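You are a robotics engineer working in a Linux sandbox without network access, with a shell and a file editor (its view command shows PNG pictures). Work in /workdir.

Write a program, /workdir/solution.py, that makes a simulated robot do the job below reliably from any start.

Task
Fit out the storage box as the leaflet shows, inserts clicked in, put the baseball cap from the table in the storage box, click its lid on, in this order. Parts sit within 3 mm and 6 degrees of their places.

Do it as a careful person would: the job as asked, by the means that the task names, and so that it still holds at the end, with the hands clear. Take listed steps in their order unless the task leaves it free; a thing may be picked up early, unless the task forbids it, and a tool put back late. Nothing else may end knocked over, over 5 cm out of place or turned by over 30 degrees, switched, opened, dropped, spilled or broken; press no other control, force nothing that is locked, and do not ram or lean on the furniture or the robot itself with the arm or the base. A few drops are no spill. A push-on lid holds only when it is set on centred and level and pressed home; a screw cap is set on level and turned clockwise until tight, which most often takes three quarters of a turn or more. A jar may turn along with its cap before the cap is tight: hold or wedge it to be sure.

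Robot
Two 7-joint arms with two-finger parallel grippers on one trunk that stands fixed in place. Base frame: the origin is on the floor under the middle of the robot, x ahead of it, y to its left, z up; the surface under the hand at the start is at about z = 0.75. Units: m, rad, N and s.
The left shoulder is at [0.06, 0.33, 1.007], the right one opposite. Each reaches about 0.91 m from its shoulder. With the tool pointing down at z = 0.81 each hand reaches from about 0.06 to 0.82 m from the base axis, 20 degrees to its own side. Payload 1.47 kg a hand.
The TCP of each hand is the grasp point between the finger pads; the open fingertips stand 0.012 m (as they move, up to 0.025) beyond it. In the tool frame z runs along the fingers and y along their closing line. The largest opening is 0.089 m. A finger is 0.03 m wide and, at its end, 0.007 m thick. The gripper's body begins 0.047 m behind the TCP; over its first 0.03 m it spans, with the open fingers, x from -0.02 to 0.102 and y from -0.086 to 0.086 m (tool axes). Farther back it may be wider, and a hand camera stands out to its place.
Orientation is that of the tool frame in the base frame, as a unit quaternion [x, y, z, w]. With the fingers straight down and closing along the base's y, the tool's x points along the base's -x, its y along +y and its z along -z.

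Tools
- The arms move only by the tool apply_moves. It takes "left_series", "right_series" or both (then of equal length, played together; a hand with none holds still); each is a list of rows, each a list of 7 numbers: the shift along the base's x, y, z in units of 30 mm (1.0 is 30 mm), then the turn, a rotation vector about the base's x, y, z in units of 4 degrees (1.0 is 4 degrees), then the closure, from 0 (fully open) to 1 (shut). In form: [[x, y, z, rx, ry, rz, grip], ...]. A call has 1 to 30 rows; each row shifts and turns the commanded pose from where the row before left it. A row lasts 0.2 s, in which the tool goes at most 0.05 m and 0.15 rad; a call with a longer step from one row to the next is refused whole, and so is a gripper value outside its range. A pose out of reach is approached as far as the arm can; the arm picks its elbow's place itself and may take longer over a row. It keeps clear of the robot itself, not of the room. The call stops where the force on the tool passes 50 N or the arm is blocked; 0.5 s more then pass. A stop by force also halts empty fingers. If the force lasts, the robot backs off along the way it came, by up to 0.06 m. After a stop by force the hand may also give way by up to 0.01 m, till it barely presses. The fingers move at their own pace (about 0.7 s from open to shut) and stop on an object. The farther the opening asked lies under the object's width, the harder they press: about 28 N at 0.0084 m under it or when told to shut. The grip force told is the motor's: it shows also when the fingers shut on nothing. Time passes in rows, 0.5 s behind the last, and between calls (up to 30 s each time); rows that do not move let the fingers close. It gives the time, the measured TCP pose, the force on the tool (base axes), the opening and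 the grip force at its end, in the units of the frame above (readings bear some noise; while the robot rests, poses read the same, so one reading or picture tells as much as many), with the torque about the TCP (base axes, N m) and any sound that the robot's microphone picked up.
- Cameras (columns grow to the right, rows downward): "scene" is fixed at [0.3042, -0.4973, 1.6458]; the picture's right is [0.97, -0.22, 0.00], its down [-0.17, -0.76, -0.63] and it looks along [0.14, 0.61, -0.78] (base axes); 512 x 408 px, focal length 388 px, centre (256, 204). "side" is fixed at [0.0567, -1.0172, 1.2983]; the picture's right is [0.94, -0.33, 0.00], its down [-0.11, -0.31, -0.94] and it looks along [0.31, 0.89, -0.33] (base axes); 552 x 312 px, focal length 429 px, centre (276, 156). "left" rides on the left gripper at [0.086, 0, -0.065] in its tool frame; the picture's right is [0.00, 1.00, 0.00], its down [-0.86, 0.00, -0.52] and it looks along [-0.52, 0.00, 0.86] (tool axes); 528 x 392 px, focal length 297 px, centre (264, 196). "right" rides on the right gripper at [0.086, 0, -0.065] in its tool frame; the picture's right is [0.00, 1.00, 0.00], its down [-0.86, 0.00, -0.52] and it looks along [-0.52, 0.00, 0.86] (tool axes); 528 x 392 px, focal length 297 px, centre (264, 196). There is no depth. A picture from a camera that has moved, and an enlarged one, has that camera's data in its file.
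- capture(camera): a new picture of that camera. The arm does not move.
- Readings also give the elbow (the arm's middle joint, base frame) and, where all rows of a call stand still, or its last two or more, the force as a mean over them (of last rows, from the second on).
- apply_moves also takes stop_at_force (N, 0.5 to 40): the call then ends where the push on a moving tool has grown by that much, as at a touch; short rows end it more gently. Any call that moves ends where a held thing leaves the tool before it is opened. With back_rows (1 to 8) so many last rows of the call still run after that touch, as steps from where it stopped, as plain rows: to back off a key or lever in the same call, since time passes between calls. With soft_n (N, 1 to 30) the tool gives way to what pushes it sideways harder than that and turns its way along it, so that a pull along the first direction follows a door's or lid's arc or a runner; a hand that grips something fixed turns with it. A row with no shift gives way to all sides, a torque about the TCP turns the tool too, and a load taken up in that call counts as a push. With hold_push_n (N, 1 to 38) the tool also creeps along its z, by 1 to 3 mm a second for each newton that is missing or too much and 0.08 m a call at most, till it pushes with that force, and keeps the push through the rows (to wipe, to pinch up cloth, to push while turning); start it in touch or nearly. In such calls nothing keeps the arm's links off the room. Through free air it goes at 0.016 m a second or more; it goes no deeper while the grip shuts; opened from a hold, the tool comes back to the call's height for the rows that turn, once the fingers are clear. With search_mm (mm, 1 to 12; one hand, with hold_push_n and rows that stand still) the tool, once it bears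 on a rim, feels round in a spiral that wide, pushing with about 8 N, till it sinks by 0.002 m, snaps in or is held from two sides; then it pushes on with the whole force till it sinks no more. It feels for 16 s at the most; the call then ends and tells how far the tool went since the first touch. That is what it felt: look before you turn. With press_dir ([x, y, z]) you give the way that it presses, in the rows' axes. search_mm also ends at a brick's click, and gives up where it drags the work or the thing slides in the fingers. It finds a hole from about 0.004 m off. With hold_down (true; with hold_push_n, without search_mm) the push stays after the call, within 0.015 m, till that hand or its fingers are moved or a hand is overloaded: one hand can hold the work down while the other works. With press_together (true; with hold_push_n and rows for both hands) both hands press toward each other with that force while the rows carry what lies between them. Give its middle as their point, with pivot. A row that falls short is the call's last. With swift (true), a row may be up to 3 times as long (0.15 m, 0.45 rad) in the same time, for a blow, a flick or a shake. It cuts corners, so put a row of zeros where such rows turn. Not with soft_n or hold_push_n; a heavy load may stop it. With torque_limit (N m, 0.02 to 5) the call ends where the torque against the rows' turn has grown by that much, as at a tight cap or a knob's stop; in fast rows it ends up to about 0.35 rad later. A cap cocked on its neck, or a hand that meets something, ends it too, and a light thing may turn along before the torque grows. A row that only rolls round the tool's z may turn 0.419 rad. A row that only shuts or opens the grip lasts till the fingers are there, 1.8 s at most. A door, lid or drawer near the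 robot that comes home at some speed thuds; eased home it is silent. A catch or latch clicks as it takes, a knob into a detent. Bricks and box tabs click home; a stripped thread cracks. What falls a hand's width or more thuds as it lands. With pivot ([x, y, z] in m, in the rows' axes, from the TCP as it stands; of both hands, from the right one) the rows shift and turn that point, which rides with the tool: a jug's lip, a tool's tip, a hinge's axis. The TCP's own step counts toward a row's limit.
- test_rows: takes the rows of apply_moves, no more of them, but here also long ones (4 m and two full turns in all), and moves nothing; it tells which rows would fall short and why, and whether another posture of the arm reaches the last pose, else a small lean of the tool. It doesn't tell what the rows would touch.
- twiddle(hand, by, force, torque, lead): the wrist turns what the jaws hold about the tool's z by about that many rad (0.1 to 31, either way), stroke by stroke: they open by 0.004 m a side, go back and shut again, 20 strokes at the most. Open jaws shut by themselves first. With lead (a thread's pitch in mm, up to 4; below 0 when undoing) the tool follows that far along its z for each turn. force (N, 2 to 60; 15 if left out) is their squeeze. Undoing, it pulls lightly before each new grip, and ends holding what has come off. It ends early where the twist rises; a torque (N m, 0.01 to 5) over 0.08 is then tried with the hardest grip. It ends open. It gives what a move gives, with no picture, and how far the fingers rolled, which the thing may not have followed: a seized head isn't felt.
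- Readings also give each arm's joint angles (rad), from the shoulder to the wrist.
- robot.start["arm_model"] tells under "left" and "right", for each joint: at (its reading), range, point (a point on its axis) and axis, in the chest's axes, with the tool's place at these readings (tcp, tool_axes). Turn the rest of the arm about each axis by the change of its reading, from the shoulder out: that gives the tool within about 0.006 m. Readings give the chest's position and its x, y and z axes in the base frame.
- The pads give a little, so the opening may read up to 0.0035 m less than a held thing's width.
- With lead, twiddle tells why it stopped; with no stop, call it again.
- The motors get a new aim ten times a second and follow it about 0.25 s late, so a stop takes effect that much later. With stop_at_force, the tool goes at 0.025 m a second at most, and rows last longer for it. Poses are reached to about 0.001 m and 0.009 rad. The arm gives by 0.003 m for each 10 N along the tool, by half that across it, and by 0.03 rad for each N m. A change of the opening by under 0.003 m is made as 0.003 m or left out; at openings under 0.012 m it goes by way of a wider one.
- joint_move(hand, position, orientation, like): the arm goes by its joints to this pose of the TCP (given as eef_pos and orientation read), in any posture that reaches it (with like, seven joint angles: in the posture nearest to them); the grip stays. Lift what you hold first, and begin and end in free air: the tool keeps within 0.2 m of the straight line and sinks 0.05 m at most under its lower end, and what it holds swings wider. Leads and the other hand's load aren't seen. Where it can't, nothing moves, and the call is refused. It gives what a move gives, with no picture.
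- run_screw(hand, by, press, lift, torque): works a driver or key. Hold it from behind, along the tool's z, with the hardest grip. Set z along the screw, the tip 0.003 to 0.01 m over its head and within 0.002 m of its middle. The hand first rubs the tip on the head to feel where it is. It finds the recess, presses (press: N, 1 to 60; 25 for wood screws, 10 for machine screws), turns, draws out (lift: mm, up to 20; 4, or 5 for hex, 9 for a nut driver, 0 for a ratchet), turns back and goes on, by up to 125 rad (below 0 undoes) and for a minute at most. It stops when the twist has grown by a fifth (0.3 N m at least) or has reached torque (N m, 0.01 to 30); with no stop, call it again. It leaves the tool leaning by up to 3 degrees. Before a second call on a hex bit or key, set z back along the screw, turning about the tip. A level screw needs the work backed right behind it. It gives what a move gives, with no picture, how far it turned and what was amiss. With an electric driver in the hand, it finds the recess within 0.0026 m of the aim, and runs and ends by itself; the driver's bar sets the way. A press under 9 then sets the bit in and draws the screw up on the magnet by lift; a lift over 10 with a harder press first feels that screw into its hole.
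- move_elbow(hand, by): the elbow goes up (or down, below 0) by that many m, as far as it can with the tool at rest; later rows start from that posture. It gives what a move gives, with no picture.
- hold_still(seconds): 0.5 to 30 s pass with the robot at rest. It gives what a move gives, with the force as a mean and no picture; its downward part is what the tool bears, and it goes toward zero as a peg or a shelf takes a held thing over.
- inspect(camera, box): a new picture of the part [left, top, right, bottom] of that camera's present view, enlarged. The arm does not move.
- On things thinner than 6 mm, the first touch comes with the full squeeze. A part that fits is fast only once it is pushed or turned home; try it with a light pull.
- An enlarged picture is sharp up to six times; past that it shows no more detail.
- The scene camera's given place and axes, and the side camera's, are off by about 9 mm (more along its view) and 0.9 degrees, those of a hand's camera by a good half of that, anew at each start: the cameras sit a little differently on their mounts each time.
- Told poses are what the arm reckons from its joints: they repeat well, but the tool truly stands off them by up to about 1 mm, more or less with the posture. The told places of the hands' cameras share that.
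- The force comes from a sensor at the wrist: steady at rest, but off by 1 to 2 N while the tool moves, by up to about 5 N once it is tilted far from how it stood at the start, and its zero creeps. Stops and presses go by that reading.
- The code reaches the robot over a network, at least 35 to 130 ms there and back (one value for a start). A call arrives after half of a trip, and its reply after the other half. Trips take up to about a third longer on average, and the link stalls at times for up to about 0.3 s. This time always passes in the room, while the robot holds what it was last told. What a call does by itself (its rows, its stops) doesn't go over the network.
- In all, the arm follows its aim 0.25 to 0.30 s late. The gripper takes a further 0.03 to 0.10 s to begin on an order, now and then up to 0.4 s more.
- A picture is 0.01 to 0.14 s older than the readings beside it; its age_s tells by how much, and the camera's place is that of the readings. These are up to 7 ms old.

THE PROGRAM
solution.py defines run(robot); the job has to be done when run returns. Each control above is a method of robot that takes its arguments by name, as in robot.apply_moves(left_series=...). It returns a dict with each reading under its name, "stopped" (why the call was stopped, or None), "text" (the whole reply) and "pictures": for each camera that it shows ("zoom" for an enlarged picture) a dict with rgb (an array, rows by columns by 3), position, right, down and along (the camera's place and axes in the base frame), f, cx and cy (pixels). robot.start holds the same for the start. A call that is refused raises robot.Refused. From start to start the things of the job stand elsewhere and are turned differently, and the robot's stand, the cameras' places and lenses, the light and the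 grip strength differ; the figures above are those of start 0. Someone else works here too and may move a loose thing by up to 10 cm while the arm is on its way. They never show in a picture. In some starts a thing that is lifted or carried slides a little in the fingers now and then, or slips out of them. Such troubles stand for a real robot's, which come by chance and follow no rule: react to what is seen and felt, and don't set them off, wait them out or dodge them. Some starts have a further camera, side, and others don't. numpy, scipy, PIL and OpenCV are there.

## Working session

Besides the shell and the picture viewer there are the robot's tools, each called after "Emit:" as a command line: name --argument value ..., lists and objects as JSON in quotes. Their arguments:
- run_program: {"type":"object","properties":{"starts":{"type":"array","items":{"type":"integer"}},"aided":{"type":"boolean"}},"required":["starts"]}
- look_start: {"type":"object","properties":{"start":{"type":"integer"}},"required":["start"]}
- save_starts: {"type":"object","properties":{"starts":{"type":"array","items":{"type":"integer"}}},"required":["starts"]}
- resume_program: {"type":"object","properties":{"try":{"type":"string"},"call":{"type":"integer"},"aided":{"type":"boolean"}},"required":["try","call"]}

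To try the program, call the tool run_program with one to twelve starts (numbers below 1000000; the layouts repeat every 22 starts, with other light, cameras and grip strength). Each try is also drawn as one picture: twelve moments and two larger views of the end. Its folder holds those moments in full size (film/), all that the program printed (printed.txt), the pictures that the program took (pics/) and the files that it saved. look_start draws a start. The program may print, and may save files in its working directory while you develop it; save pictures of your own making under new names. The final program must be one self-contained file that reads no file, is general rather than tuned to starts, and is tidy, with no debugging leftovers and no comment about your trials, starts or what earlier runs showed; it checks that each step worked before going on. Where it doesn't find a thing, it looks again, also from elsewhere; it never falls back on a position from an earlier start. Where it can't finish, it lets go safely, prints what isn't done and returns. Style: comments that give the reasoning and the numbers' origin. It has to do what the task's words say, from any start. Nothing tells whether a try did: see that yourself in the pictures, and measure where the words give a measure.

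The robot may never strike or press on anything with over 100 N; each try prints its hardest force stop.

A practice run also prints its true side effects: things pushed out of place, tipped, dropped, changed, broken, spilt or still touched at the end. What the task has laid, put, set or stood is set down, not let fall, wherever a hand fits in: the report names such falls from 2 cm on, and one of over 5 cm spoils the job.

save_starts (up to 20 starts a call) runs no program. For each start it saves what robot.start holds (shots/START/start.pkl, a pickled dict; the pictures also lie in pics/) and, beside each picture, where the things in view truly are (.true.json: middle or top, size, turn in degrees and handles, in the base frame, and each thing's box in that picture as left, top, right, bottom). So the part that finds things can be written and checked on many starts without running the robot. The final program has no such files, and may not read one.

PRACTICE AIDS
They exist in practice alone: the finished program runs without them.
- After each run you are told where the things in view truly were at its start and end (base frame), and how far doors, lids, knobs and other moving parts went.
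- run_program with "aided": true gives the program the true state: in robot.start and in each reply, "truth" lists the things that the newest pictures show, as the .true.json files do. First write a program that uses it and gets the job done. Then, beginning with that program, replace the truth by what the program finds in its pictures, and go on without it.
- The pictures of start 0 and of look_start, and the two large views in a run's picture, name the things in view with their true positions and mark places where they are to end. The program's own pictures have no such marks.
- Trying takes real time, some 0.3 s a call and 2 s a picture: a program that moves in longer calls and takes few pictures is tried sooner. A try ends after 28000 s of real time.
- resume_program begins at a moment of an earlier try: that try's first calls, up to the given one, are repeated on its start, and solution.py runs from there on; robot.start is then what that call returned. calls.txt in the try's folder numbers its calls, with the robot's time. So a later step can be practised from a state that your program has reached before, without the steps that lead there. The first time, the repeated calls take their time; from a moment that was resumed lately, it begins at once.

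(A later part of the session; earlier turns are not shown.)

View /workdir/v/a.png

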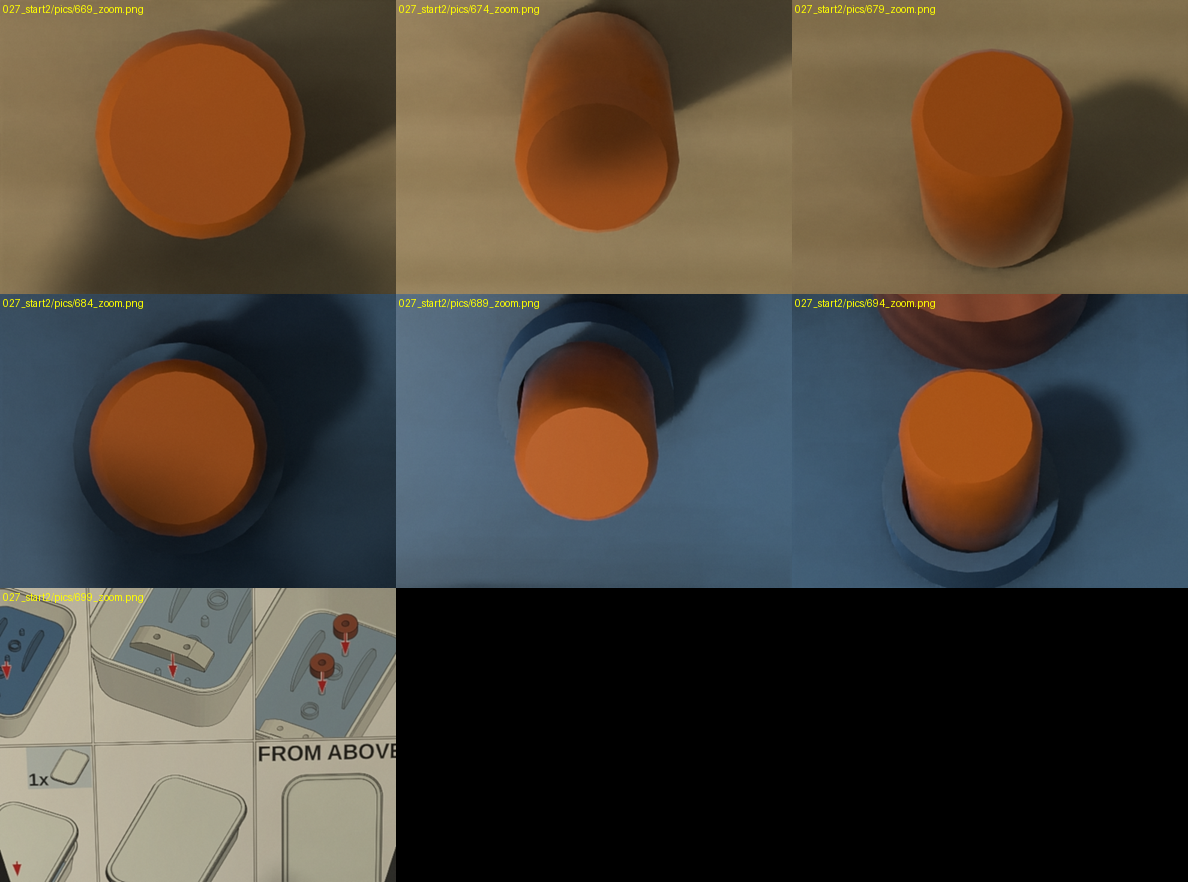

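```bash
cd /workdir; ls; wc -l src/*.py
```

```text
ba.npy
ba.py
build.py
col.py
crop.py
dev.py
dev2.py
exp
fing.npy
fing.py
kin.py
lay.py
lib0.py
mont.py
off.py
peg.py
pics
pr.py
runs
shots
solution.py
src
start0
t1.py
t10.py
t11.py
t12.py
t13.py
t14.py
t2.py
t3.py
t4.py
t5.py
t6.py
t7.py
t8.py
t9.py
tv.sh
v
vis0.py
  409 src/a_base.py
  267 src/b_find.py
  240 src/c_arm.py
  249 src/d_plan.py
  433 src/e_job.py
 1598 total
```

```bash
cd /workdir; cat src/e_job.py
```

```text
# ---------------------------------------------------------------- the job

# Points that the cameras are held over, from this height, when a thing is looked for. Together the views
# take in all of the table that the arms reach.
LOOKOUTS = [np.array([x, y, TABLE]) for x, y in ((0.42, -0.36), (0.45, -0.12), (0.35, -0.55), (0.70, -0.25), (0.50, 0.0),
                                                 (0.58, 0.30), (0.72, 0.05), (0.32, 0.15), (0.50, 0.62))]
LOOKOUT_HEIGHT = 0.42
PARKED = {"left": Pose(hand(30, 20), (0.42, 0.55, 1.02)), "right": Pose(hand(-40, 20), (0.36, -0.58, 1.02))}
FIRM = 46                     # N: push fits take up to 45, and the robot stops itself at 50


class Job:
    """What is known of the things on the table, and the steps of the job."""

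    def __init__(self, robot):
        readings = dict(robot.start, stopped=None)
        self.robot = robot
        self.left, self.right = Arm(robot, "left", readings), Arm(robot, "right", readings)
        self.board = self.box = self.cap = self.support = self.lid = None
        self.loose, self.seated = [], []          # parts seen on the table; (kind, seat) of those in the box
        self.fitted = False                       # whether the support is in the box
        self.let_go = None                        # how to get the hand safely off what it is working on

    # ----- looking

    def use(self, arm):
        """Get the other arm out of this one's way."""
        other = self.right if arm is self.left else self.left
        if apart(other.pose.t, PARKED[other.side].t) > 0.02:
            other.travel(PARKED[other.side], within=0.01)
        return arm

    def arm_near(self, point):
        return self.left if point[1] > -0.05 else self.right

    def look_at(self, point, distance, arm=None):
        """A view of a point on the table, from as nearly straight above as the arm allows."""
        arm = self.use(arm or self.arm_near(point))
        point = np.array([*point[:2], TABLE])
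        poses = (looking_at(point, distance, facing, slant)
                 for slant in (0, -15, 15, -30, 30, 45) for facing in (0, arm.azimuth(point)))
        arm.travel(next((pose for pose in poses if arm.reaches(pose, 2.8)), PARKED[arm.side]))
        return arm.look()

    def search(self, name, finder, near, distance, arm=None):
        """Find a thing, first where it was and then from each lookout, and measure it from straight above."""
        lookouts = [(point, LOOKOUT_HEIGHT) for point in sorted(LOOKOUTS, key=lambda p: apart(p, near))]
        for point, height in [(near, distance)] + lookouts:
            for _ in range(3):
                found = finder(self.look_at(point, height, arm))
                if found is None:
                    break
                if height == distance and apart(found.t, point) < 0.03:
                    return found
                point, height = found.t, distance
        raise Trouble(f"the {name} is nowhere to be seen")

    def on_table(self, points):
        """Which points are neither on the leaflet, whose drawings look like the parts, nor beyond the table's near edge."""
        x, y = np.moveaxis(points[..., :2], -1, 0)
        return (x > 0.15) & (y < 0.8) & ((x < self.board.t[0] + 0.38) | (y < self.board.t[1] + 0.2))

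    def note_parts(self, view):
        """Enter the loose parts that a view shows, and give them."""
        seats = [self.support((*seat, 0)) for _, seat in self.seated]
        seen = [part for kind in (Rest, Ring, Capsule) for part in find_parts(kind, view)
                if self.on_table(part.t) and all(apart(part.t, seat) > 0.012 for seat in seats)]
        self.loose = [old for old in self.loose if all(apart(old.t, new.t) > 0.02 for new in seen)] + seen
        return seen

    def locate_box(self):
        lines = BOX_LINES[1:] if self.fitted else BOX_LINES      # the support hides the line round the floor
        near = self.support.t if self.fitted else self.box.t
        self.box = self.search("box", lambda view: find_clear(view, lines, TABLE), near, 0.38, self.left)

    def locate_support(self):
        self.support = self.search("crown support", find_support, self.support.t, 0.36, self.left)

    def locate_cap(self):
        self.cap = self.search("cap", lambda view: find_cap(view, self.on_table), self.cap.t, 0.36, self.left)

    def seek(self, kind):
        """A loose part of this kind, freshly measured."""
        if kind is Support:
            self.locate_support()
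            return Part(Support, self.support)
        known = [part for part in self.loose if part.kind is kind]
        near = max(known, key=lambda part: part.t[1], default=self.board)

        def finder(view):
            seen = [part for part in self.note_parts(view) if part.kind is kind]
            return min(seen, key=lambda part: apart(part.t, view.camera.t), default=None)

        self.loose = [part for part in self.loose if part is not near]
        part = self.search(kind.name, finder, near.t, 0.25)
        self.loose.remove(part)
        return part

    def survey(self):
        """Calibrate both hand cameras and find everything but the lid."""
        views = []
        for arm in (self.right, self.left):
            self.use(arm)
            shots = []
            for point in LOOKOUTS:
                if self.arm_near(point) is arm:
                    arm.travel(looking_at(point, LOOKOUT_HEIGHT, 0))
                    shots.append((arm.picture(), arm.pose.t))
                    if len(shots) > 1 and calibrate(arm.eye, [picture for picture, _ in shots]):
                        break
            else:
                raise Trouble(f"the {arm.side} camera doesn't show its fingers clearly")
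            balance(arm.eye, shots[-1][0])
            views += [View(picture, arm.eye, tcp) for picture, tcp in shots]
        self.board = find_board(views) or self.search("board", lambda view: find_board([view]), LOOKOUTS[1], LOOKOUT_HEIGHT)
        for view in views:
            self.note_parts(view)
        # The closer looks begin from what these views show, or else from beside the board.
        beside = Pose(None, self.board.t + [0.2, 0.3, 0])
        self.support = next(filter(None, map(find_support, views[::-1])), self.board)
        self.box = find_clear(views[-1], BOX_LINES, TABLE) or beside
        self.cap = next(filter(None, (find_cap(view, self.on_table) for view in views[::-1])), beside)
        self.locate_box()
        self.locate_cap()

    def ground(self):
        seated = [Part(kind, self.support * Pose.level(*seat, PLATE + kind.middle)) for kind, seat in self.seated]
        return chart_ground(self.board, self.box, self.cap, self.loose + seated, self.support if self.fitted else None)

    # ----- taking and setting down

    def pick(self, arm, part, grip, ground):
        """Take a part and lift it. Gives its pose in the tool's frame."""
        self.use(arm).open_to(grip.opening)
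        arm.travel((ground.stance(part) * grip.tool).shifted(0.05 * UP))
        seen = Part.fitted(part.kind, [arm.look()], [part.pose], [0.005] * 3 + [5] * 3, (10, 5, 2, 2))
        if seen.share < 0.6 or apart(seen.t, part.t) > 0.012:
            raise Trouble(f"the {part.kind.name} is no longer where it was")
        tool = ground.stance(seen) * grip.tool
        arm.move(tool.shifted(0.035 * UP), within=0.001)
        arm.move(tool, 0.004, 0.001, guard=8)
        arm.open_to(grip.width - SQUEEZE)
        if not arm.gripping:
            raise Trouble(f"the fingers missed the {part.kind.name}")
        self.let_go = lambda: self.set_down(arm, tool, grip.opening) if arm.gripping else None
        arm.shift(0.035 * UP, 0.006)
        if part.kind is Support:
            arm.shift(way_out(arm, seen.corners, self.cap, self.box))
        arm.rise()
        return grip.held

    def set_down(self, arm, tool, opening):
        """Lower what is held till it stands, with the tool about at this pose, and let go."""
        arm.travel(tool.shifted(0.05 * UP))
        arm.move(tool.shifted(0.012 * UP), 0.005, 0.001, guard=6)
        arm.touch(0.024)
        self.release(arm, opening)

    def release(self, arm, opening):
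        self.let_go = None
        arm.open_to(opening)
        arm.shift(0.045 * UP, 0.006)

    def set_aside(self, part, ground):
        """Put a part down in the open so that the left hand can take it as it has to go into the box."""
        nearer = self.arm_near(part.t)
        for arm in (nearer, self.right if nearer is self.left else self.left):
            for grip in islice(free_grips(arm, part, ground, False), 4):
                spot = free_spot(arm, self.left, part.kind, grip.held, grip.put_lean, ground, self.board.t[0] - 0.06)
                if spot is not None:
                    held = self.pick(arm, part, grip, ground)
                    self.set_down(arm, spot, grip.opening)
                    if part.kind is Support:
                        self.support = spot * held
                    else:
                        self.loose.append(Part(part.kind, spot * held))
                    return
        raise Trouble(f"neither hand can get at the {part.kind.name}")

    def fetch(self, kind):
        """Get a part of this kind into the left hand, held as it has to go in. Gives its pose in the tool's frame."""
        for _ in range(5):
            part = self.seek(kind)
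            ground = self.ground()
            grip = next(free_grips(self.left, part, ground, True), None)
            if grip is not None:
                return self.pick(self.left, part, grip, ground)
            self.set_aside(part, ground)
        raise Trouble(f"the {kind.name} won't lie so that it can be taken")

    def in_hand(self, view, kind, held):
        """Where a part really sits in the left hand. The pads fix all but its slide and turn between them."""
        tool = self.left.pose
        slides = [(0, 0, 0)] + [(x, 0, z) for x in (-0.006, 0, 0.006) for z in (-0.006, 0, 0.006) if x or z]
        leeway = [0.005] * 3 + [3] * 3 if kind is Support else [0.003, 0.001, 0.003, 0.5, 4, 0.5]
        for tries, least in ((slides[:1], 0.8), (slides, 0.55)):
            part = Part.fitted(kind, [view], [tool * held.shifted(slide) for slide in tries], leeway, (10, 5, 2, 2))
            if part.share > least:
                return tool.inverse() * part.pose
        raise Trouble(f"the {kind.name} is not seen in the hand")

    # ----- the steps

    def place_support(self):
        left = self.left
        held = self.fetch(Support)
        goal = self.box.shifted(BOX_FLOOR * UP)
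        left.travel((goal * held.inverse()).shifted(0.13 * UP))
        held = self.in_hand(left.look(), Support, held)
        tool = goal * held.inverse()
        left.move(tool.shifted(0.115 * UP), within=0.001)
        left.move(tool.shifted(0.012 * UP), 0.005, 0.001, guard=4)
        if not left.touch(0.024) or left.pose.t[2] > tool.t[2] + 0.005:
            raise Trouble("the support doesn't go down to the box's floor")
        # Opened any wider, the gripper's linkage would meet the box's wall.
        self.release(left, 0.011)
        self.support, self.fitted = goal, True

    def centre_support(self):
        """The support has 4 mm of play each way along the box; half of the 3 mm allowed are let pass."""
        left = self.left
        for _ in range(4):
            left.rise()
            left.open_to(OPEN_GAP)
            self.locate_support()
            self.box, share, _ = fit_pose([left.look()], Pose.level(*self.support.t[:2], TABLE, self.support.yaw),
                                          line_contours(BOX_LINES[1:]), [0.005, 0.005, 0.001, 0, 0, 2], (6, 3, 2, 2))
            off = (self.box.t - self.support.t) * [1, 1, 0]
            print("centre", off, share, self.box.yaw - self.support.yaw)
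            return

    def track_support(self, view):
        pose, share, count = fit_pose([view], self.support, support_contours, [0.003, 0.003, 0.002, 0.2, 0.2, 1], (6, 3, 2, 2))
        if share < 0.6 or count < 40:
            return False
        self.support = Pose.level(*pose.t, pose.yaw)
        return True

    def insert(self, kind, seat):
        left = self.left
        held = self.fetch(kind)

        def aim(height):
            # Round parts go in with the hand along the box; the rest's flat sides make it face across.
            goal = self.support * Pose.level(*seat, PLATE + kind.middle, 0 if kind is Rest else 90)
            return (goal * held.inverse()).shifted(height * UP)

        for height in (0.11, 0.025):
            left.travel(aim(height), within=0.001)
            view = left.look()
            held = self.in_hand(view, kind, held)
            if not self.track_support(view):
                raise Trouble("the support is no longer where it was")
        left.move(aim(0.018), 0.004, 0.0004)
        if not left.touch(0.024) or left.pose.t[2] > aim(0.005).t[2]:
            raise Trouble(f"the {kind.name} doesn't go into its seat")
        left.snapped = False
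        # The grip slips at about 39 N; what takes more than 28 is pushed home with the fingertips afterwards.
        left.press(10 if kind is Rest else 28)
        self.release(left, kind.width + 0.005)
        self.seated.append((kind, seat))
        if kind is not Rest and not left.snapped:
            top = self.support((*seat, PLATE + 2 * kind.middle))
            self.push_home(top, hand(self.support.yaw + 90, 15), max(0, kind.width - 0.026))
        left.rise()
        left.open_to(OPEN_GAP)

    def push_home(self, point, R, gap):
        """Press on a point with the fingertips' lowest edge."""
        left = self.left
        left.open_to(gap)
        tool = Pose(R, point - R @ [-0.012 if R[2, 0] > 0.1 else 0, 0, tip_depth(gap)])
        left.travel(tool.shifted(0.03 * UP))
        left.move(tool.shifted(0.014 * UP), 0.005, 0.0006, guard=6)
        if left.touch(0.02):
            left.press(FIRM)
        left.shift(0.03 * UP)

    def put_cap(self):
        left = self.left
        self.locate_box()
        self.locate_cap()
        facing = wrap(self.cap.yaw, 180)
        poses = (Pose(R, self.cap.pinch * [1, 1, 0] + (TABLE + 0.024) * UP - R @ [0, 0, 0.024] * [1, 1, 0])
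                 for R in (hand(facing, lean) for lean in (25, 35, 45)))
        tool = next(filter(left.reaches, poses), None)
        if tool is None:
            raise Trouble("the cap is out of reach")
        left.open_to(0.06)
        left.travel(tool.shifted(0.07 * UP))
        left.look()
        left.touch(0.08)
        left.open_to(0)
        print("cap pinch", left.pose.t, left.gap, left.read("grasp_force"))
        if not left.gripping:
            raise Trouble("the fingers caught no cloth")
        self.let_go = lambda: self.set_down(left, tool.shifted(0.03 * UP), 0.04) if left.gripping else None
        left.shift((1.04 - left.pose.t[2]) * UP, 0.012)
        R = hand(self.box.yaw + 90 + (0 if abs(wrap(self.cap.yaw - facing)) < 90 else 0), 25)
        for y, z in ((0.04, 0.29), (0.04, 0.18), (0.008, 0.13), (-0.017, 0.10), (-0.017, 0.075)):
            left.move(Pose(R, self.box((0, y, z))), 0.012)
            if z > 0.2:
                left.look()
        self.release(left, 0.04)
        left.rise()
        left.open_to(OPEN_GAP)

    def slide_lid(self, lid, by):
        """Drag the lid with the fingertips on its top; they set down behind its middle, so that it follows straight."""
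        left = self.left
        R = hand(left.azimuth(lid.t), 15)
        tool = Pose(R, lid.t + LID_TOP * UP - 0.03 * unit(by) - R @ [-0.012, 0, tip_depth(0.06)])
        left.open_to(0.06)
        left.travel(tool.shifted(0.015 * UP))
        if not left.touch(0.022):
            raise Trouble("the lid is no longer where it was")
        left.shift(-0.002 * UP)
        left.shift(by, 0.005, settle=1)
        left.shift(0.04 * UP)
        left.open_to(OPEN_GAP)

    def lay_lid(self):
        left = self.left
        self.locate_box()
        near = self.box.t + [-0.05, 0.3, 0]
        for _ in range(4):
            lid = self.search("lid", lambda view: find_clear(view, LID_LINES, TABLE), near, 0.36, left)
            edge = find_table_edge(left.look(), lid)
            if edge is None:
                raise Trouble("the table's edge is not seen beside the lid")
            place, grip = plan_lid(left, lid, self.box, edge)
            print("lid", lid.t, lid.yaw, edge, place.t - lid.t, 90 - bearing(grip.R[:, 2]))
            if apart(place.t, lid.t) < 0.004:
                break
            self.slide_lid(lid, place.t - lid.t + [0, 0.003, 0])
            near = place.t
        else:
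            raise Trouble("the lid won't slide out over the table's edge")
        tool = lid * grip
        back = -0.06 * tool.R[:, 2]
        left.open_to(0.045)
        left.rise()
        left.repose(tool.shifted(back + 0.21 * UP), SIDEWAYS)
        left.move(tool.shifted(back), 0.005, 0.001, guard=8)
        left.move(tool, 0.005, 0.001, guard=6)
        left.open_to(0)
        print("lid pinch", left.gap)
        if not 0.010 < left.gap < 0.019:
            raise Trouble("the fingers missed the lid")
        left.shift(0.25 * UP, 0.008)
        seat = (self.box * grip).shifted(LID_SEAT * UP)
        forward = seat.R[:, 2]
        span = ((rounded_rectangle(*LID_SIZE, 0)[0] - grip.t) @ grip.R[:, 2]).max()

        def hinged(angle):
            angle = np.radians(angle)
            return seat.shifted(span * np.sin(angle) * UP + (0.006 + span * (1 - np.cos(angle))) * forward)

        left.move(hinged(LID_SAG).shifted(0.05 * UP), 0.015, 0.001)
        self.right.travel(looking_at(self.box.t + 0.1 * UP, 0.42, 65, 45))
        self.right.look()
        last = np.degrees(np.arcsin(0.036 / span))
        for angle in np.linspace(LID_SAG, last, 4):
            left.move(hinged(angle), 0.005, 0.001, guard=6)
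            self.right.look()
        left.open_to(0.022)
        left.shift(-0.044 * forward - 0.008 * UP, 0.003)
        left.shift(-0.031 * forward, 0.004)
        left.shift(0.15 * UP, 0.02)
        self.right.look()
        self.use(left)
        left.travel(looking_at(self.box.t + LID_SEAT * UP, 0.34, 0))
        left.open_to(OPEN_GAP)

    def close_lid(self):
        left = self.left
        lid = find_clear(self.look_at(self.box.t, 0.43, left), LID_LINES, TABLE + LID_SEAT)
        if lid is None:
            raise Trouble("the lid is not seen on the box")
        print("lid on box", lid.t - self.box.t, lid.yaw - self.box.yaw)
        left.snapped = False
        self.push_home(lid.t + LID_TOP * UP, hand(left.azimuth(lid.t)), 0)
        if not left.snapped:
            raise Trouble("the lid doesn't click")
        left.open_to(OPEN_GAP)
        self.look_at(self.box.t, 0.43, left)

    # ----- going through them

    def recover(self):
        let_go, self.let_go = self.let_go, None
        if let_go:
            let_go()
        for arm in (self.left, self.right):
            arm.open_to(arm.gap + 0.006)
            arm.rise()
            arm.open_to(OPEN_GAP)

    def attempt(self, name, step, tries=3):
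        for _ in range(tries):
            try:
                step()
                return True
            except (Trouble, self.robot.Refused) as trouble:
                print(f"{name}: {trouble}")
            try:
                self.recover()
            except (Trouble, self.robot.Refused) as trouble:
                print(f"{name}, letting go: {trouble}")
        return False

    def steps(self):
        inserts = [(Rest, REST_SEAT)] + [(Ring, peg) for peg in RING_PEGS] + [(Capsule, socket) for socket in SOCKETS]
        return [("looking over the table", self.survey),
                ("laying in the crown support", self.place_support),
                ("centring the crown support", self.centre_support),
                *((f"fitting a {kind.name}", partial(self.insert, kind, seat)) for kind, seat in inserts),
                ("checking the inserts", self.centre_support),
                ("putting in the cap", self.put_cap),
                ("laying on the lid", self.lay_lid),
                ("clicking the lid home", self.close_lid)]


def run(robot):
    job = Job(robot)
    steps = job.steps()
    for k, (name, step) in enumerate(steps):
        if not job.attempt(name, step):
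            print("Not done: " + "; ".join(name for name, _ in steps[k:]))
            return
    print("The box is fitted out, the cap is in it and the lid is clicked on.")
```

```bash
cd /workdir; cat src/a_base.py
```

```text
from functools import lru_cache, partial
from itertools import islice, product

import cv2
import numpy as np
from scipy.ndimage import gaussian_filter1d, map_coordinates
from scipy.optimize import least_squares
from scipy.spatial.transform import Rotation

MM = 0.001
UP = np.array([0.0, 0.0, 1.0])
TABLE = 0.75                  # height of the table top, from the task


class Trouble(Exception):
    """A step did not work out; the message says what was seen or felt."""


# ---------------------------------------------------------------- geometry

def unit(v):
    v = np.asarray(v, float)
    return v / np.linalg.norm(v, axis=-1, keepdims=True)


def heading(degrees):
    """Level unit vector, counted from the base's x towards its y."""
    return np.array([np.cos(np.radians(degrees)), np.sin(np.radians(degrees)), 0.0])


def bearing(v):
    return np.degrees(np.arctan2(v[1], v[0]))


def apart(a, b):
    """Distance between two points as seen from above."""
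    return np.hypot(a[0] - b[0], a[1] - b[1])


def wrap(degrees, period=360):
    return (degrees + period / 2) % period - period / 2


def turn(axis, degrees):
    return Rotation.from_rotvec(np.radians(degrees) * unit(axis)).as_matrix()


def angle_between(a, b):
    return np.degrees(np.arccos(np.clip(unit(a) @ unit(b), -1, 1)))


def axes_from(z, x):
    """Rotation whose z is given and whose x lies as near to the given x as it can."""
    z = unit(z)
    x = unit(x - z * (z @ x))
    return np.c_[x, np.cross(z, x), z]


class Pose:
    """A rigid frame; calling it takes points from that frame into the outer one."""

    def __init__(self, R=None, t=(0, 0, 0)):
        self.R = np.eye(3) if R is None else np.asarray(R, float)
        self.t = np.array(t, float)

    @staticmethod
    def level(x, y, z, yaw=0.0):
        return Pose(turn(UP, yaw), (x, y, z))

    def __call__(self, points):
        return np.asarray(points, float) @ self.R.T + self.t

    def __mul__(self, other):
        return Pose(self.R @ other.R, self(other.t))

    def inverse(self):
        return Pose(self.R.T, -self.t @ self.R)

    def shifted(self, by):
        return Pose(self.R, self.t + by)

    def nudged(self, step):
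        """Shifted by step[:3] and turned by the rotation vector step[3:], both in its own axes."""
        return self * Pose(Rotation.from_rotvec(step[3:]).as_matrix(), step[:3])

    @property
    def yaw(self):
        return bearing(self.R[:, 0])

    @property
    def tilt(self):
        return angle_between(self.R[:, 2], UP)


def circle(radius, z, centre=(0, 0), count=32):
    """Points of a level circle and their outward normals."""
    normals = np.array([heading(a) for a in np.arange(count) * 360 / count])
    return normals * radius + [*centre, z], normals


def rounded_rectangle(half_x, half_y, radius, z, step=0.006):
    """Points of a level rounded rectangle and their outward normals, in order round it."""
    points, normals = [], []
    corners = np.array([[1, 1, 0], [-1, 1, 0], [-1, -1, 0], [1, -1, 0]]) * [half_x - radius, half_y - radius, 0]
    for k, corner in enumerate(corners):
        count = max(2, int(radius * np.pi / 2 / step))
        for a in 90 * (k + (np.arange(count) + 0.5) / count):
            points.append(corner + radius * heading(a))
            normals.append(heading(a))
        side = corners[(k + 1) % 4] - corner
        count = int(np.linalg.norm(side) / step)
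        for share in (np.arange(count) + 0.5) / count:
            points.append(corner + share * side + radius * heading(90 * (k + 1)))
            normals.append(heading(90 * (k + 1)))
    return np.array(points) + z * UP, np.array(normals)


# ---------------------------------------------------------------- the gripper's shape

OPEN_GAP = 0.0888


def tip_depth(gap):
    """How far the fingertips stand beyond the TCP. Each finger swings on a 55 mm link,
    which gives the 12 mm (open) to 25 mm of the robot's description."""
    return np.sqrt(0.055 ** 2 - (gap / 2 - 0.0089) ** 2) - 0.030


def finger_blocks(gap):
    """Boxes (low corner, high corner) in the tool frame round the pads and what backs them."""
    y, tip = gap / 2, tip_depth(gap)
    one = np.array([[[-0.015, y, tip - 0.040], [0.016, y + 0.007, tip - 0.004]],
                    [[-0.012, y, tip - 0.004], [0.012, y + 0.007, tip]],
                    [[-0.008, y, tip - 0.062], [0.008, y + 0.0145, tip - 0.015]],
                    [[-0.014, y, tip - 0.068], [0.014, y + 0.022, tip - 0.042]]])
    return np.r_[one, np.sort(one * [1, -1, 1], axis=1)]


def block_corners(blocks):
    pick = np.array([[i, j, k] for i in (0, 1) for j in (0, 1) for k in (0, 1)])
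    return blocks[:, pick, [0, 1, 2]]


# ---------------------------------------------------------------- pictures

# The hand camera in the tool frame, from the robot's description.
MOUNT = Pose(axes_from([-0.5173, 0, 0.8558], np.array([0.0, 1, 0])), (0.0864, 0, -0.065))


class Eye:
    """What is known of one hand camera: how it really sits and how it renders the table's colour."""

    def __init__(self):
        self.mount = MOUNT
        self.white = np.zeros(2)


class View:
    """One picture, with the camera's place and the channels that edges are looked for in."""

    def __init__(self, picture, eye, tcp=(0, 0, 0), gap=OPEN_GAP):
        # The camera is placed from the TCP's reading, so that what it sees is in the terms the arm moves in.
        u, _, v = np.linalg.svd(np.c_[picture["right"], picture["down"], picture["along"]])
        self.tool = Pose(u @ v @ MOUNT.R.T, tcp)
        self.camera = self.tool * eye.mount
        self.focal = picture["f"]
        self.centre = np.array([picture["cx"], picture["cy"]]) - 0.5
        self.rgb = picture["rgb"].astype(np.float32)
        self.grey = self.rgb.mean(axis=2)
        # Log ratios to green hardly change with shade; the table's own are taken as white.
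        # The 4 counts keep the grain of dark pixels from passing for colour.
        log = np.log(cv2.GaussianBlur(self.rgb, (0, 0), 0.6) + 4)
        self.red = log[..., 0] - log[..., 1] - np.float32(eye.white[0])
        self.blue = log[..., 2] - log[..., 1] - np.float32(eye.white[1])
        # For placing an edge a channel has to be linear. This one is nil on the wood, lit or shaded.
        self.warmth = self.rgb[..., 0] - np.float32(np.exp(eye.white[0] + 0.1)) * self.rgb[..., 1]
        hidden = np.zeros(self.grey.shape, np.uint8)
        for corners in block_corners(finger_blocks(gap)):
            outline = cv2.convexHull(np.round(self.project(self.tool(corners))).astype(np.int32))
            cv2.fillConvexPoly(hidden, outline, 1)
        self.free = 1 - cv2.dilate(hidden, np.ones((5, 5), np.uint8)).astype(np.float32)

    def project(self, points):
        local = (points - self.camera.t) @ self.camera.R
        return self.focal * local[..., :2] / np.maximum(local[..., 2:], 0.005) + self.centre

    def ray(self, pixels):
        plane = (np.asarray(pixels, float) - self.centre) / self.focal
        return np.concatenate([plane, np.ones_like(plane[..., :1])], -1) @ self.camera.R.T

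    def at_height(self, pixels, z):
        ray = self.ray(pixels)
        return self.camera.t + ray * (z - self.camera.t[2]) / ray[..., 2:]

    def pixel_size(self, point):
        return (point - self.camera.t) @ self.camera.R[:, 2] / self.focal

    @staticmethod
    def sample(channel, pixels):
        return map_coordinates(channel, [pixels[..., 1], pixels[..., 0]], order=1)

    def shows(self, points):
        """Which points lie in the picture and not behind a finger."""
        return self.sample(self.free, self.project(points)) > 0.99

    def colour_mask(self, red, blue):
        """Pixels whose two colour ratios lie in the given ranges."""
        inside = (red[0] < self.red) & (self.red < red[1]) & (blue[0] < self.blue) & (self.blue < blue[1])
        return inside * self.free


class Map:
    """A view redrawn as seen from straight above, true to scale at one height. Rows run along y.
    All maps of a view cover the same ground."""

    def __init__(self, view, z, cell, reach=0.6):
        height, width = view.grey.shape
        rays = view.ray([[0, 0], [width, 0], [0, height], [width, height]])
        rays[:, 2] = np.minimum(rays[:, 2], -0.05)
        foot = view.camera.t[:2]
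        spread = np.clip(rays[:, :2] * (TABLE - view.camera.t[2]) / rays[:, 2:], -reach, reach)
        self.origin, self.cell, self.z = foot + spread.min(axis=0), cell, z
        columns, rows = (np.ptp(spread, axis=0) / cell).astype(int)
        pixels = view.project(self.point(*np.meshgrid(np.arange(columns), np.arange(rows))))
        self.pixels = np.clip(pixels, -9, 9999).astype(np.float32)
        self.free = self.of(view.free) > 0.99

    def point(self, column, row):
        return np.stack([self.origin[0] + column * self.cell, self.origin[1] + row * self.cell,
                         np.full(np.shape(row), self.z)], -1)

    def of(self, channel):
        return cv2.remap(channel.astype(np.float32), self.pixels, None, cv2.INTER_LINEAR)

    def disc_mean(self, image, outer, inner=0.0):
        """Mean of a map over a disc, or over the band between two radii, round each cell."""
        span = np.arange(-int(outer / self.cell), int(outer / self.cell) + 1) * self.cell
        radius = np.hypot(*np.meshgrid(span, span))
        kernel = ((radius <= outer) & (radius >= inner)).astype(np.float32)
        return cv2.filter2D(image.astype(np.float32), -1, kernel / kernel.sum(), borderType=cv2.BORDER_CONSTANT)

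    def drawn(self, points, yaw, filled=False):
        """A kernel for filter2D that holds an outline (or all inside it), turned by yaw and summing to 1."""
        half = int(np.linalg.norm(points[:, :2], axis=1).max() / self.cell) + 2
        kernel = np.zeros((2 * half + 1, 2 * half + 1), np.uint8)
        corners = np.round(16 * ((points @ turn(UP, yaw).T)[:, :2] / self.cell + half)).astype(np.int32)
        if filled:
            cv2.fillPoly(kernel, [corners], 255, shift=4)
        else:
            cv2.polylines(kernel, [corners], True, 255, lineType=cv2.LINE_AA, shift=4)
        return kernel.astype(np.float32) / kernel.sum()

    def best_places(self, layers, yaws, most, filled=False):
        """Level poses at which outlines cover most of their maps, best first; layers are (map, outline) pairs."""
        best, best_yaw = np.full(self.free.shape, -1.0), np.zeros(self.free.shape)
        for yaw in yaws:
            score = sum(cv2.filter2D(image, -1, self.drawn(points, yaw, filled), borderType=cv2.BORDER_CONSTANT)
                        for image, points in layers)
            best_yaw[score > best] = yaw
            best = np.maximum(best, score)
        return [Pose.level(*p, self.value(best_yaw, p)) for p in self.peaks(best, 1e-4, 0.015, most)]

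    def value(self, image, point):
        """A map's value at a point; the nearest one, for a point off the map."""
        column, row = np.round((point[:2] - self.origin) / self.cell).astype(int)
        return image[np.clip(row, 0, image.shape[0] - 1), np.clip(column, 0, image.shape[1] - 1)]

    def peaks(self, score, least, spacing, most=12):
        """Places of the highest scores over the least one, no nearer to each other than given."""
        score, found = np.array(score, np.float32), []
        while len(found) < most:
            _, best, _, cell = cv2.minMaxLoc(score)
            if best < least:
                break
            found.append(self.point(*cell))
            cv2.circle(score, cell, int(spacing / self.cell), least - 1, -1)
        return found


# ---------------------------------------------------------------- fitting outlines

def find_edges(channel, pixels, normals, reach, kind):
    """Look along each normal for the strongest feature, to a fraction of a pixel.
    kind: 'fall' or 'rise' for a step going outward, 'bright' or 'dark' for a thin line.
    Gives the offsets and the features' strengths (0 where there is none in reach)."""
    steps = np.arange(-reach - 3, reach + 3.01, 0.25)
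    line = pixels[:, None] + steps[:, None] * normals[:, None]
    along = normals[:, None, ::-1] * [-1, 1]
    profile = sum(View.sample(channel, line + k * along) for k in (-2, -1, 0, 1, 2)) / 5
    if kind in ("fall", "rise"):
        response = gaussian_filter1d(profile, 3.0, axis=1, order=1) * (4 if kind == "rise" else -4)
    else:
        response = gaussian_filter1d(profile, 3.6, axis=1, order=2, truncate=6) * (16 if kind == "dark" else -16)
    best = response[:, 12:-12].argmax(axis=1) + 12
    before, top, after = (response[np.arange(len(best)), best + k] for k in (-1, 0, 1))
    fraction = np.clip(0.5 * (before - after) / np.minimum(before - 2 * top + after, -1e-9), -1, 1)
    return steps[best] + 0.25 * fraction, top * (top >= before) * (top >= after)


class Contour:
    """Model points with outward normals, and the feature that a picture has there."""

    def __init__(self, points, normals, channel, kind, least, tangents=None):
        self.points, self.normals, self.channel, self.kind, self.least = points, normals, channel, kind, least
        self.tangents = np.cross(UP, normals) if tangents is None else tangents

    def match(self, view, pose, reach):
        """Model points, pixels found for them, normals in the picture, and how many were in view."""
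        pixels = view.project(pose(self.points))
        along = view.project(pose(self.points + 1e-4 * self.tangents)) - pixels
        outward = view.project(pose(self.points + 1e-4 * self.normals)) - pixels
        normals = unit(along[:, ::-1] * [1, -1] + 1e-12)
        normals *= np.where((normals * outward).sum(axis=1) < 0, -1, 1)[:, None]
        offsets, strengths = find_edges(self.channel, pixels, normals, reach, self.kind)
        found = pixels + offsets[:, None] * normals
        seen = np.all([view.sample(view.free, pixels + k * normals) > 0.99 for k in (-3, 3)], axis=0)
        good = seen & (strengths > self.least)
        good &= np.all([view.sample(view.free, found + k * normals) > 0.99 for k in (-2, 2)], axis=0)
        return self.points[good], found[good], normals[good], seen.sum()


def silhouette(view, pose, vertices, channel, least, count=48):
    """The outline of a convex solid in this view, as a contour where the channel falls outward."""
    pixels = view.project(pose(vertices))
    order = cv2.convexHull(pixels.astype(np.float32), returnPoints=False)[:, 0]
    loop = vertices[np.r_[order, order[0]]]
    run = np.r_[0, np.cumsum(np.linalg.norm(np.diff(pixels[np.r_[order, order[0]]], axis=0), axis=1))]
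    marks = (np.arange(count) + 0.5) * run[-1] / count
    points = np.stack([np.interp(marks, run, loop[:, k]) for k in range(3)], axis=1)
    tangents = unit(np.diff(loop, axis=0)[np.searchsorted(run, marks) - 1])
    return Contour(points, unit(points - vertices.mean(axis=0)), channel, "fall", least, tangents)


def fit_pose(views, guess, contours, leeway, reaches):
    """Move a guessed pose till the model's contours lie on the pictures' edges.
    contours(view, pose) gives the model; leeway tells how far the guess may be off along and about
    its own axes (m, degrees; 0 holds that one); reaches are the search widths in pixels, coarse to fine.
    Gives the pose, the share of visible points that agree within a pixel, and their number."""
    leeway = np.array(leeway, float) * np.repeat([1, np.pi / 180], 3)
    loose = leeway > 0
    spread = np.zeros(loose.sum())

    def posed(x):
        step = np.zeros(6)
        step[loose] = x * leeway[loose]
        return guess.nudged(step)

    def misses(x):
        pose = posed(x)
        return np.concatenate([((view.project(pose(points)) - found) * normals).sum(axis=1)
                               for view, points, found, normals, _ in matches])

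    for reach in reaches:
        pose = posed(spread)
        matches = [(view, *contour.match(view, pose, reach)) for view in views for contour in contours(view, pose)]
        # Reweighted Gauss-Newton steps: stray edges count less and less, and the guess holds what is not seen.
        scale = max(0.4, reach / 4)
        for _ in range(6):
            miss = misses(spread)
            slope = np.stack([(misses(spread + 1e-3 * e) - miss) / 1e-3 for e in np.eye(len(spread))], axis=1)
            weighted = slope.T / (1 + (miss / scale) ** 2) / scale ** 2
            spread -= np.linalg.solve(weighted @ slope + np.eye(len(spread)), weighted @ miss + spread)
    agreeing = int((np.abs(misses(spread)) < 1).sum())
    return posed(spread), agreeing / max(1, sum(match[-1] for match in matches)), agreeing


# Straight stretches of an open finger's outline as the hand camera sees it: both ends (mm, tool frame)
# and the number of points taken on each. They were measured against a camera of known place.
FINGER_OUTLINE = [((15.62, 51.39, 6), (15.62, 51.40, -4), 12), ((14.66, 47, 10.99), (14.66, 49.5, 10.99), 5),
                  ((10, 44.53, 11.21), (-11, 44.53, 11.21), 18), ((-14.48, 44.26, 7), (-14.48, 44.29, -22), 24),
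                  ((7.54, 58.38, -4), (7.54, 58.40, -24), 18)]


def calibrate(eye, pictures):
    """Find how the camera really sits from the open fingers, which stand at a known place in every
    picture: black against the mean of the changing backgrounds. Tells whether that worked."""
    points = np.concatenate([np.linspace(a, b, n) for a, b, n in FINGER_OUTLINE]) * MM
    tangents = np.concatenate([np.tile(unit(np.subtract(b, a)), (n, 1)) for a, b, n in FINGER_OUTLINE])
    normals = unit(points - [0.008, 0.047, -0.005])
    points, tangents, normals = (np.r_[v, v * [1, -1, 1]] for v in (points, tangents, normals))
    view = View(dict(pictures[0], rgb=np.mean([p["rgb"] for p in pictures], axis=0)), Eye())
    view.free[:] = 1
    view.camera = Pose()
    # First a grid over the mount's shift, scored by the step in brightness across the outline.
    soft = np.log(cv2.GaussianBlur(view.grey, (0, 0), 1.5) + 10)
    grid = np.stack(np.meshgrid(np.arange(-14, 15), np.arange(-14, 15), np.arange(-20, 21, 2)), -1).reshape(-1, 3) * MM
    tool = MOUNT.inverse()
    along = view.project(tool(points + 1e-4 * tangents)) - view.project(tool(points))
    across = unit(along[:, ::-1] * [1, -1])
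    across *= np.sign((across * (view.project(tool(points + 1e-4 * normals)) - view.project(tool(points)))).sum(1))[:, None]
    pixels = view.project(tool(points[::3]) + grid[:, None])
    inner, outer = (view.sample(soft, pixels + k * across[::3]) for k in (-3, 3))
    best = grid[(np.clip(outer - inner, -1, 1) * (inner > 0)).sum(axis=1).argmax()]
    outline = Contour(points, normals, view.grey, "rise", 4, tangents)
    tool, share, _ = fit_pose([view], tool.shifted(best), lambda *_: [outline], [0.005] * 3 + [1] * 3, (5, 3, 2, 2))
    eye.mount = tool.inverse()
    return share > 0.6


def balance(eye, picture):
    """Take the table's colour as white. It is the commonest nearly grey colour in a view from above."""
    eye.white = np.zeros(2)
    view = View(picture, eye)
    colours = np.stack([cv2.blur(c, (5, 5))[(view.free > 0) & (view.grey > 45)] for c in (view.red, view.blue)], 1)
    white = np.array([0.03, 0.07])         # the lilac table under neutral light
    for radius in (0.15, 0.08, 0.05):
        near = colours[np.linalg.norm(colours - white, axis=1) < radius]
        white = np.median(near, axis=0) if len(near) else white
    eye.white = white
```

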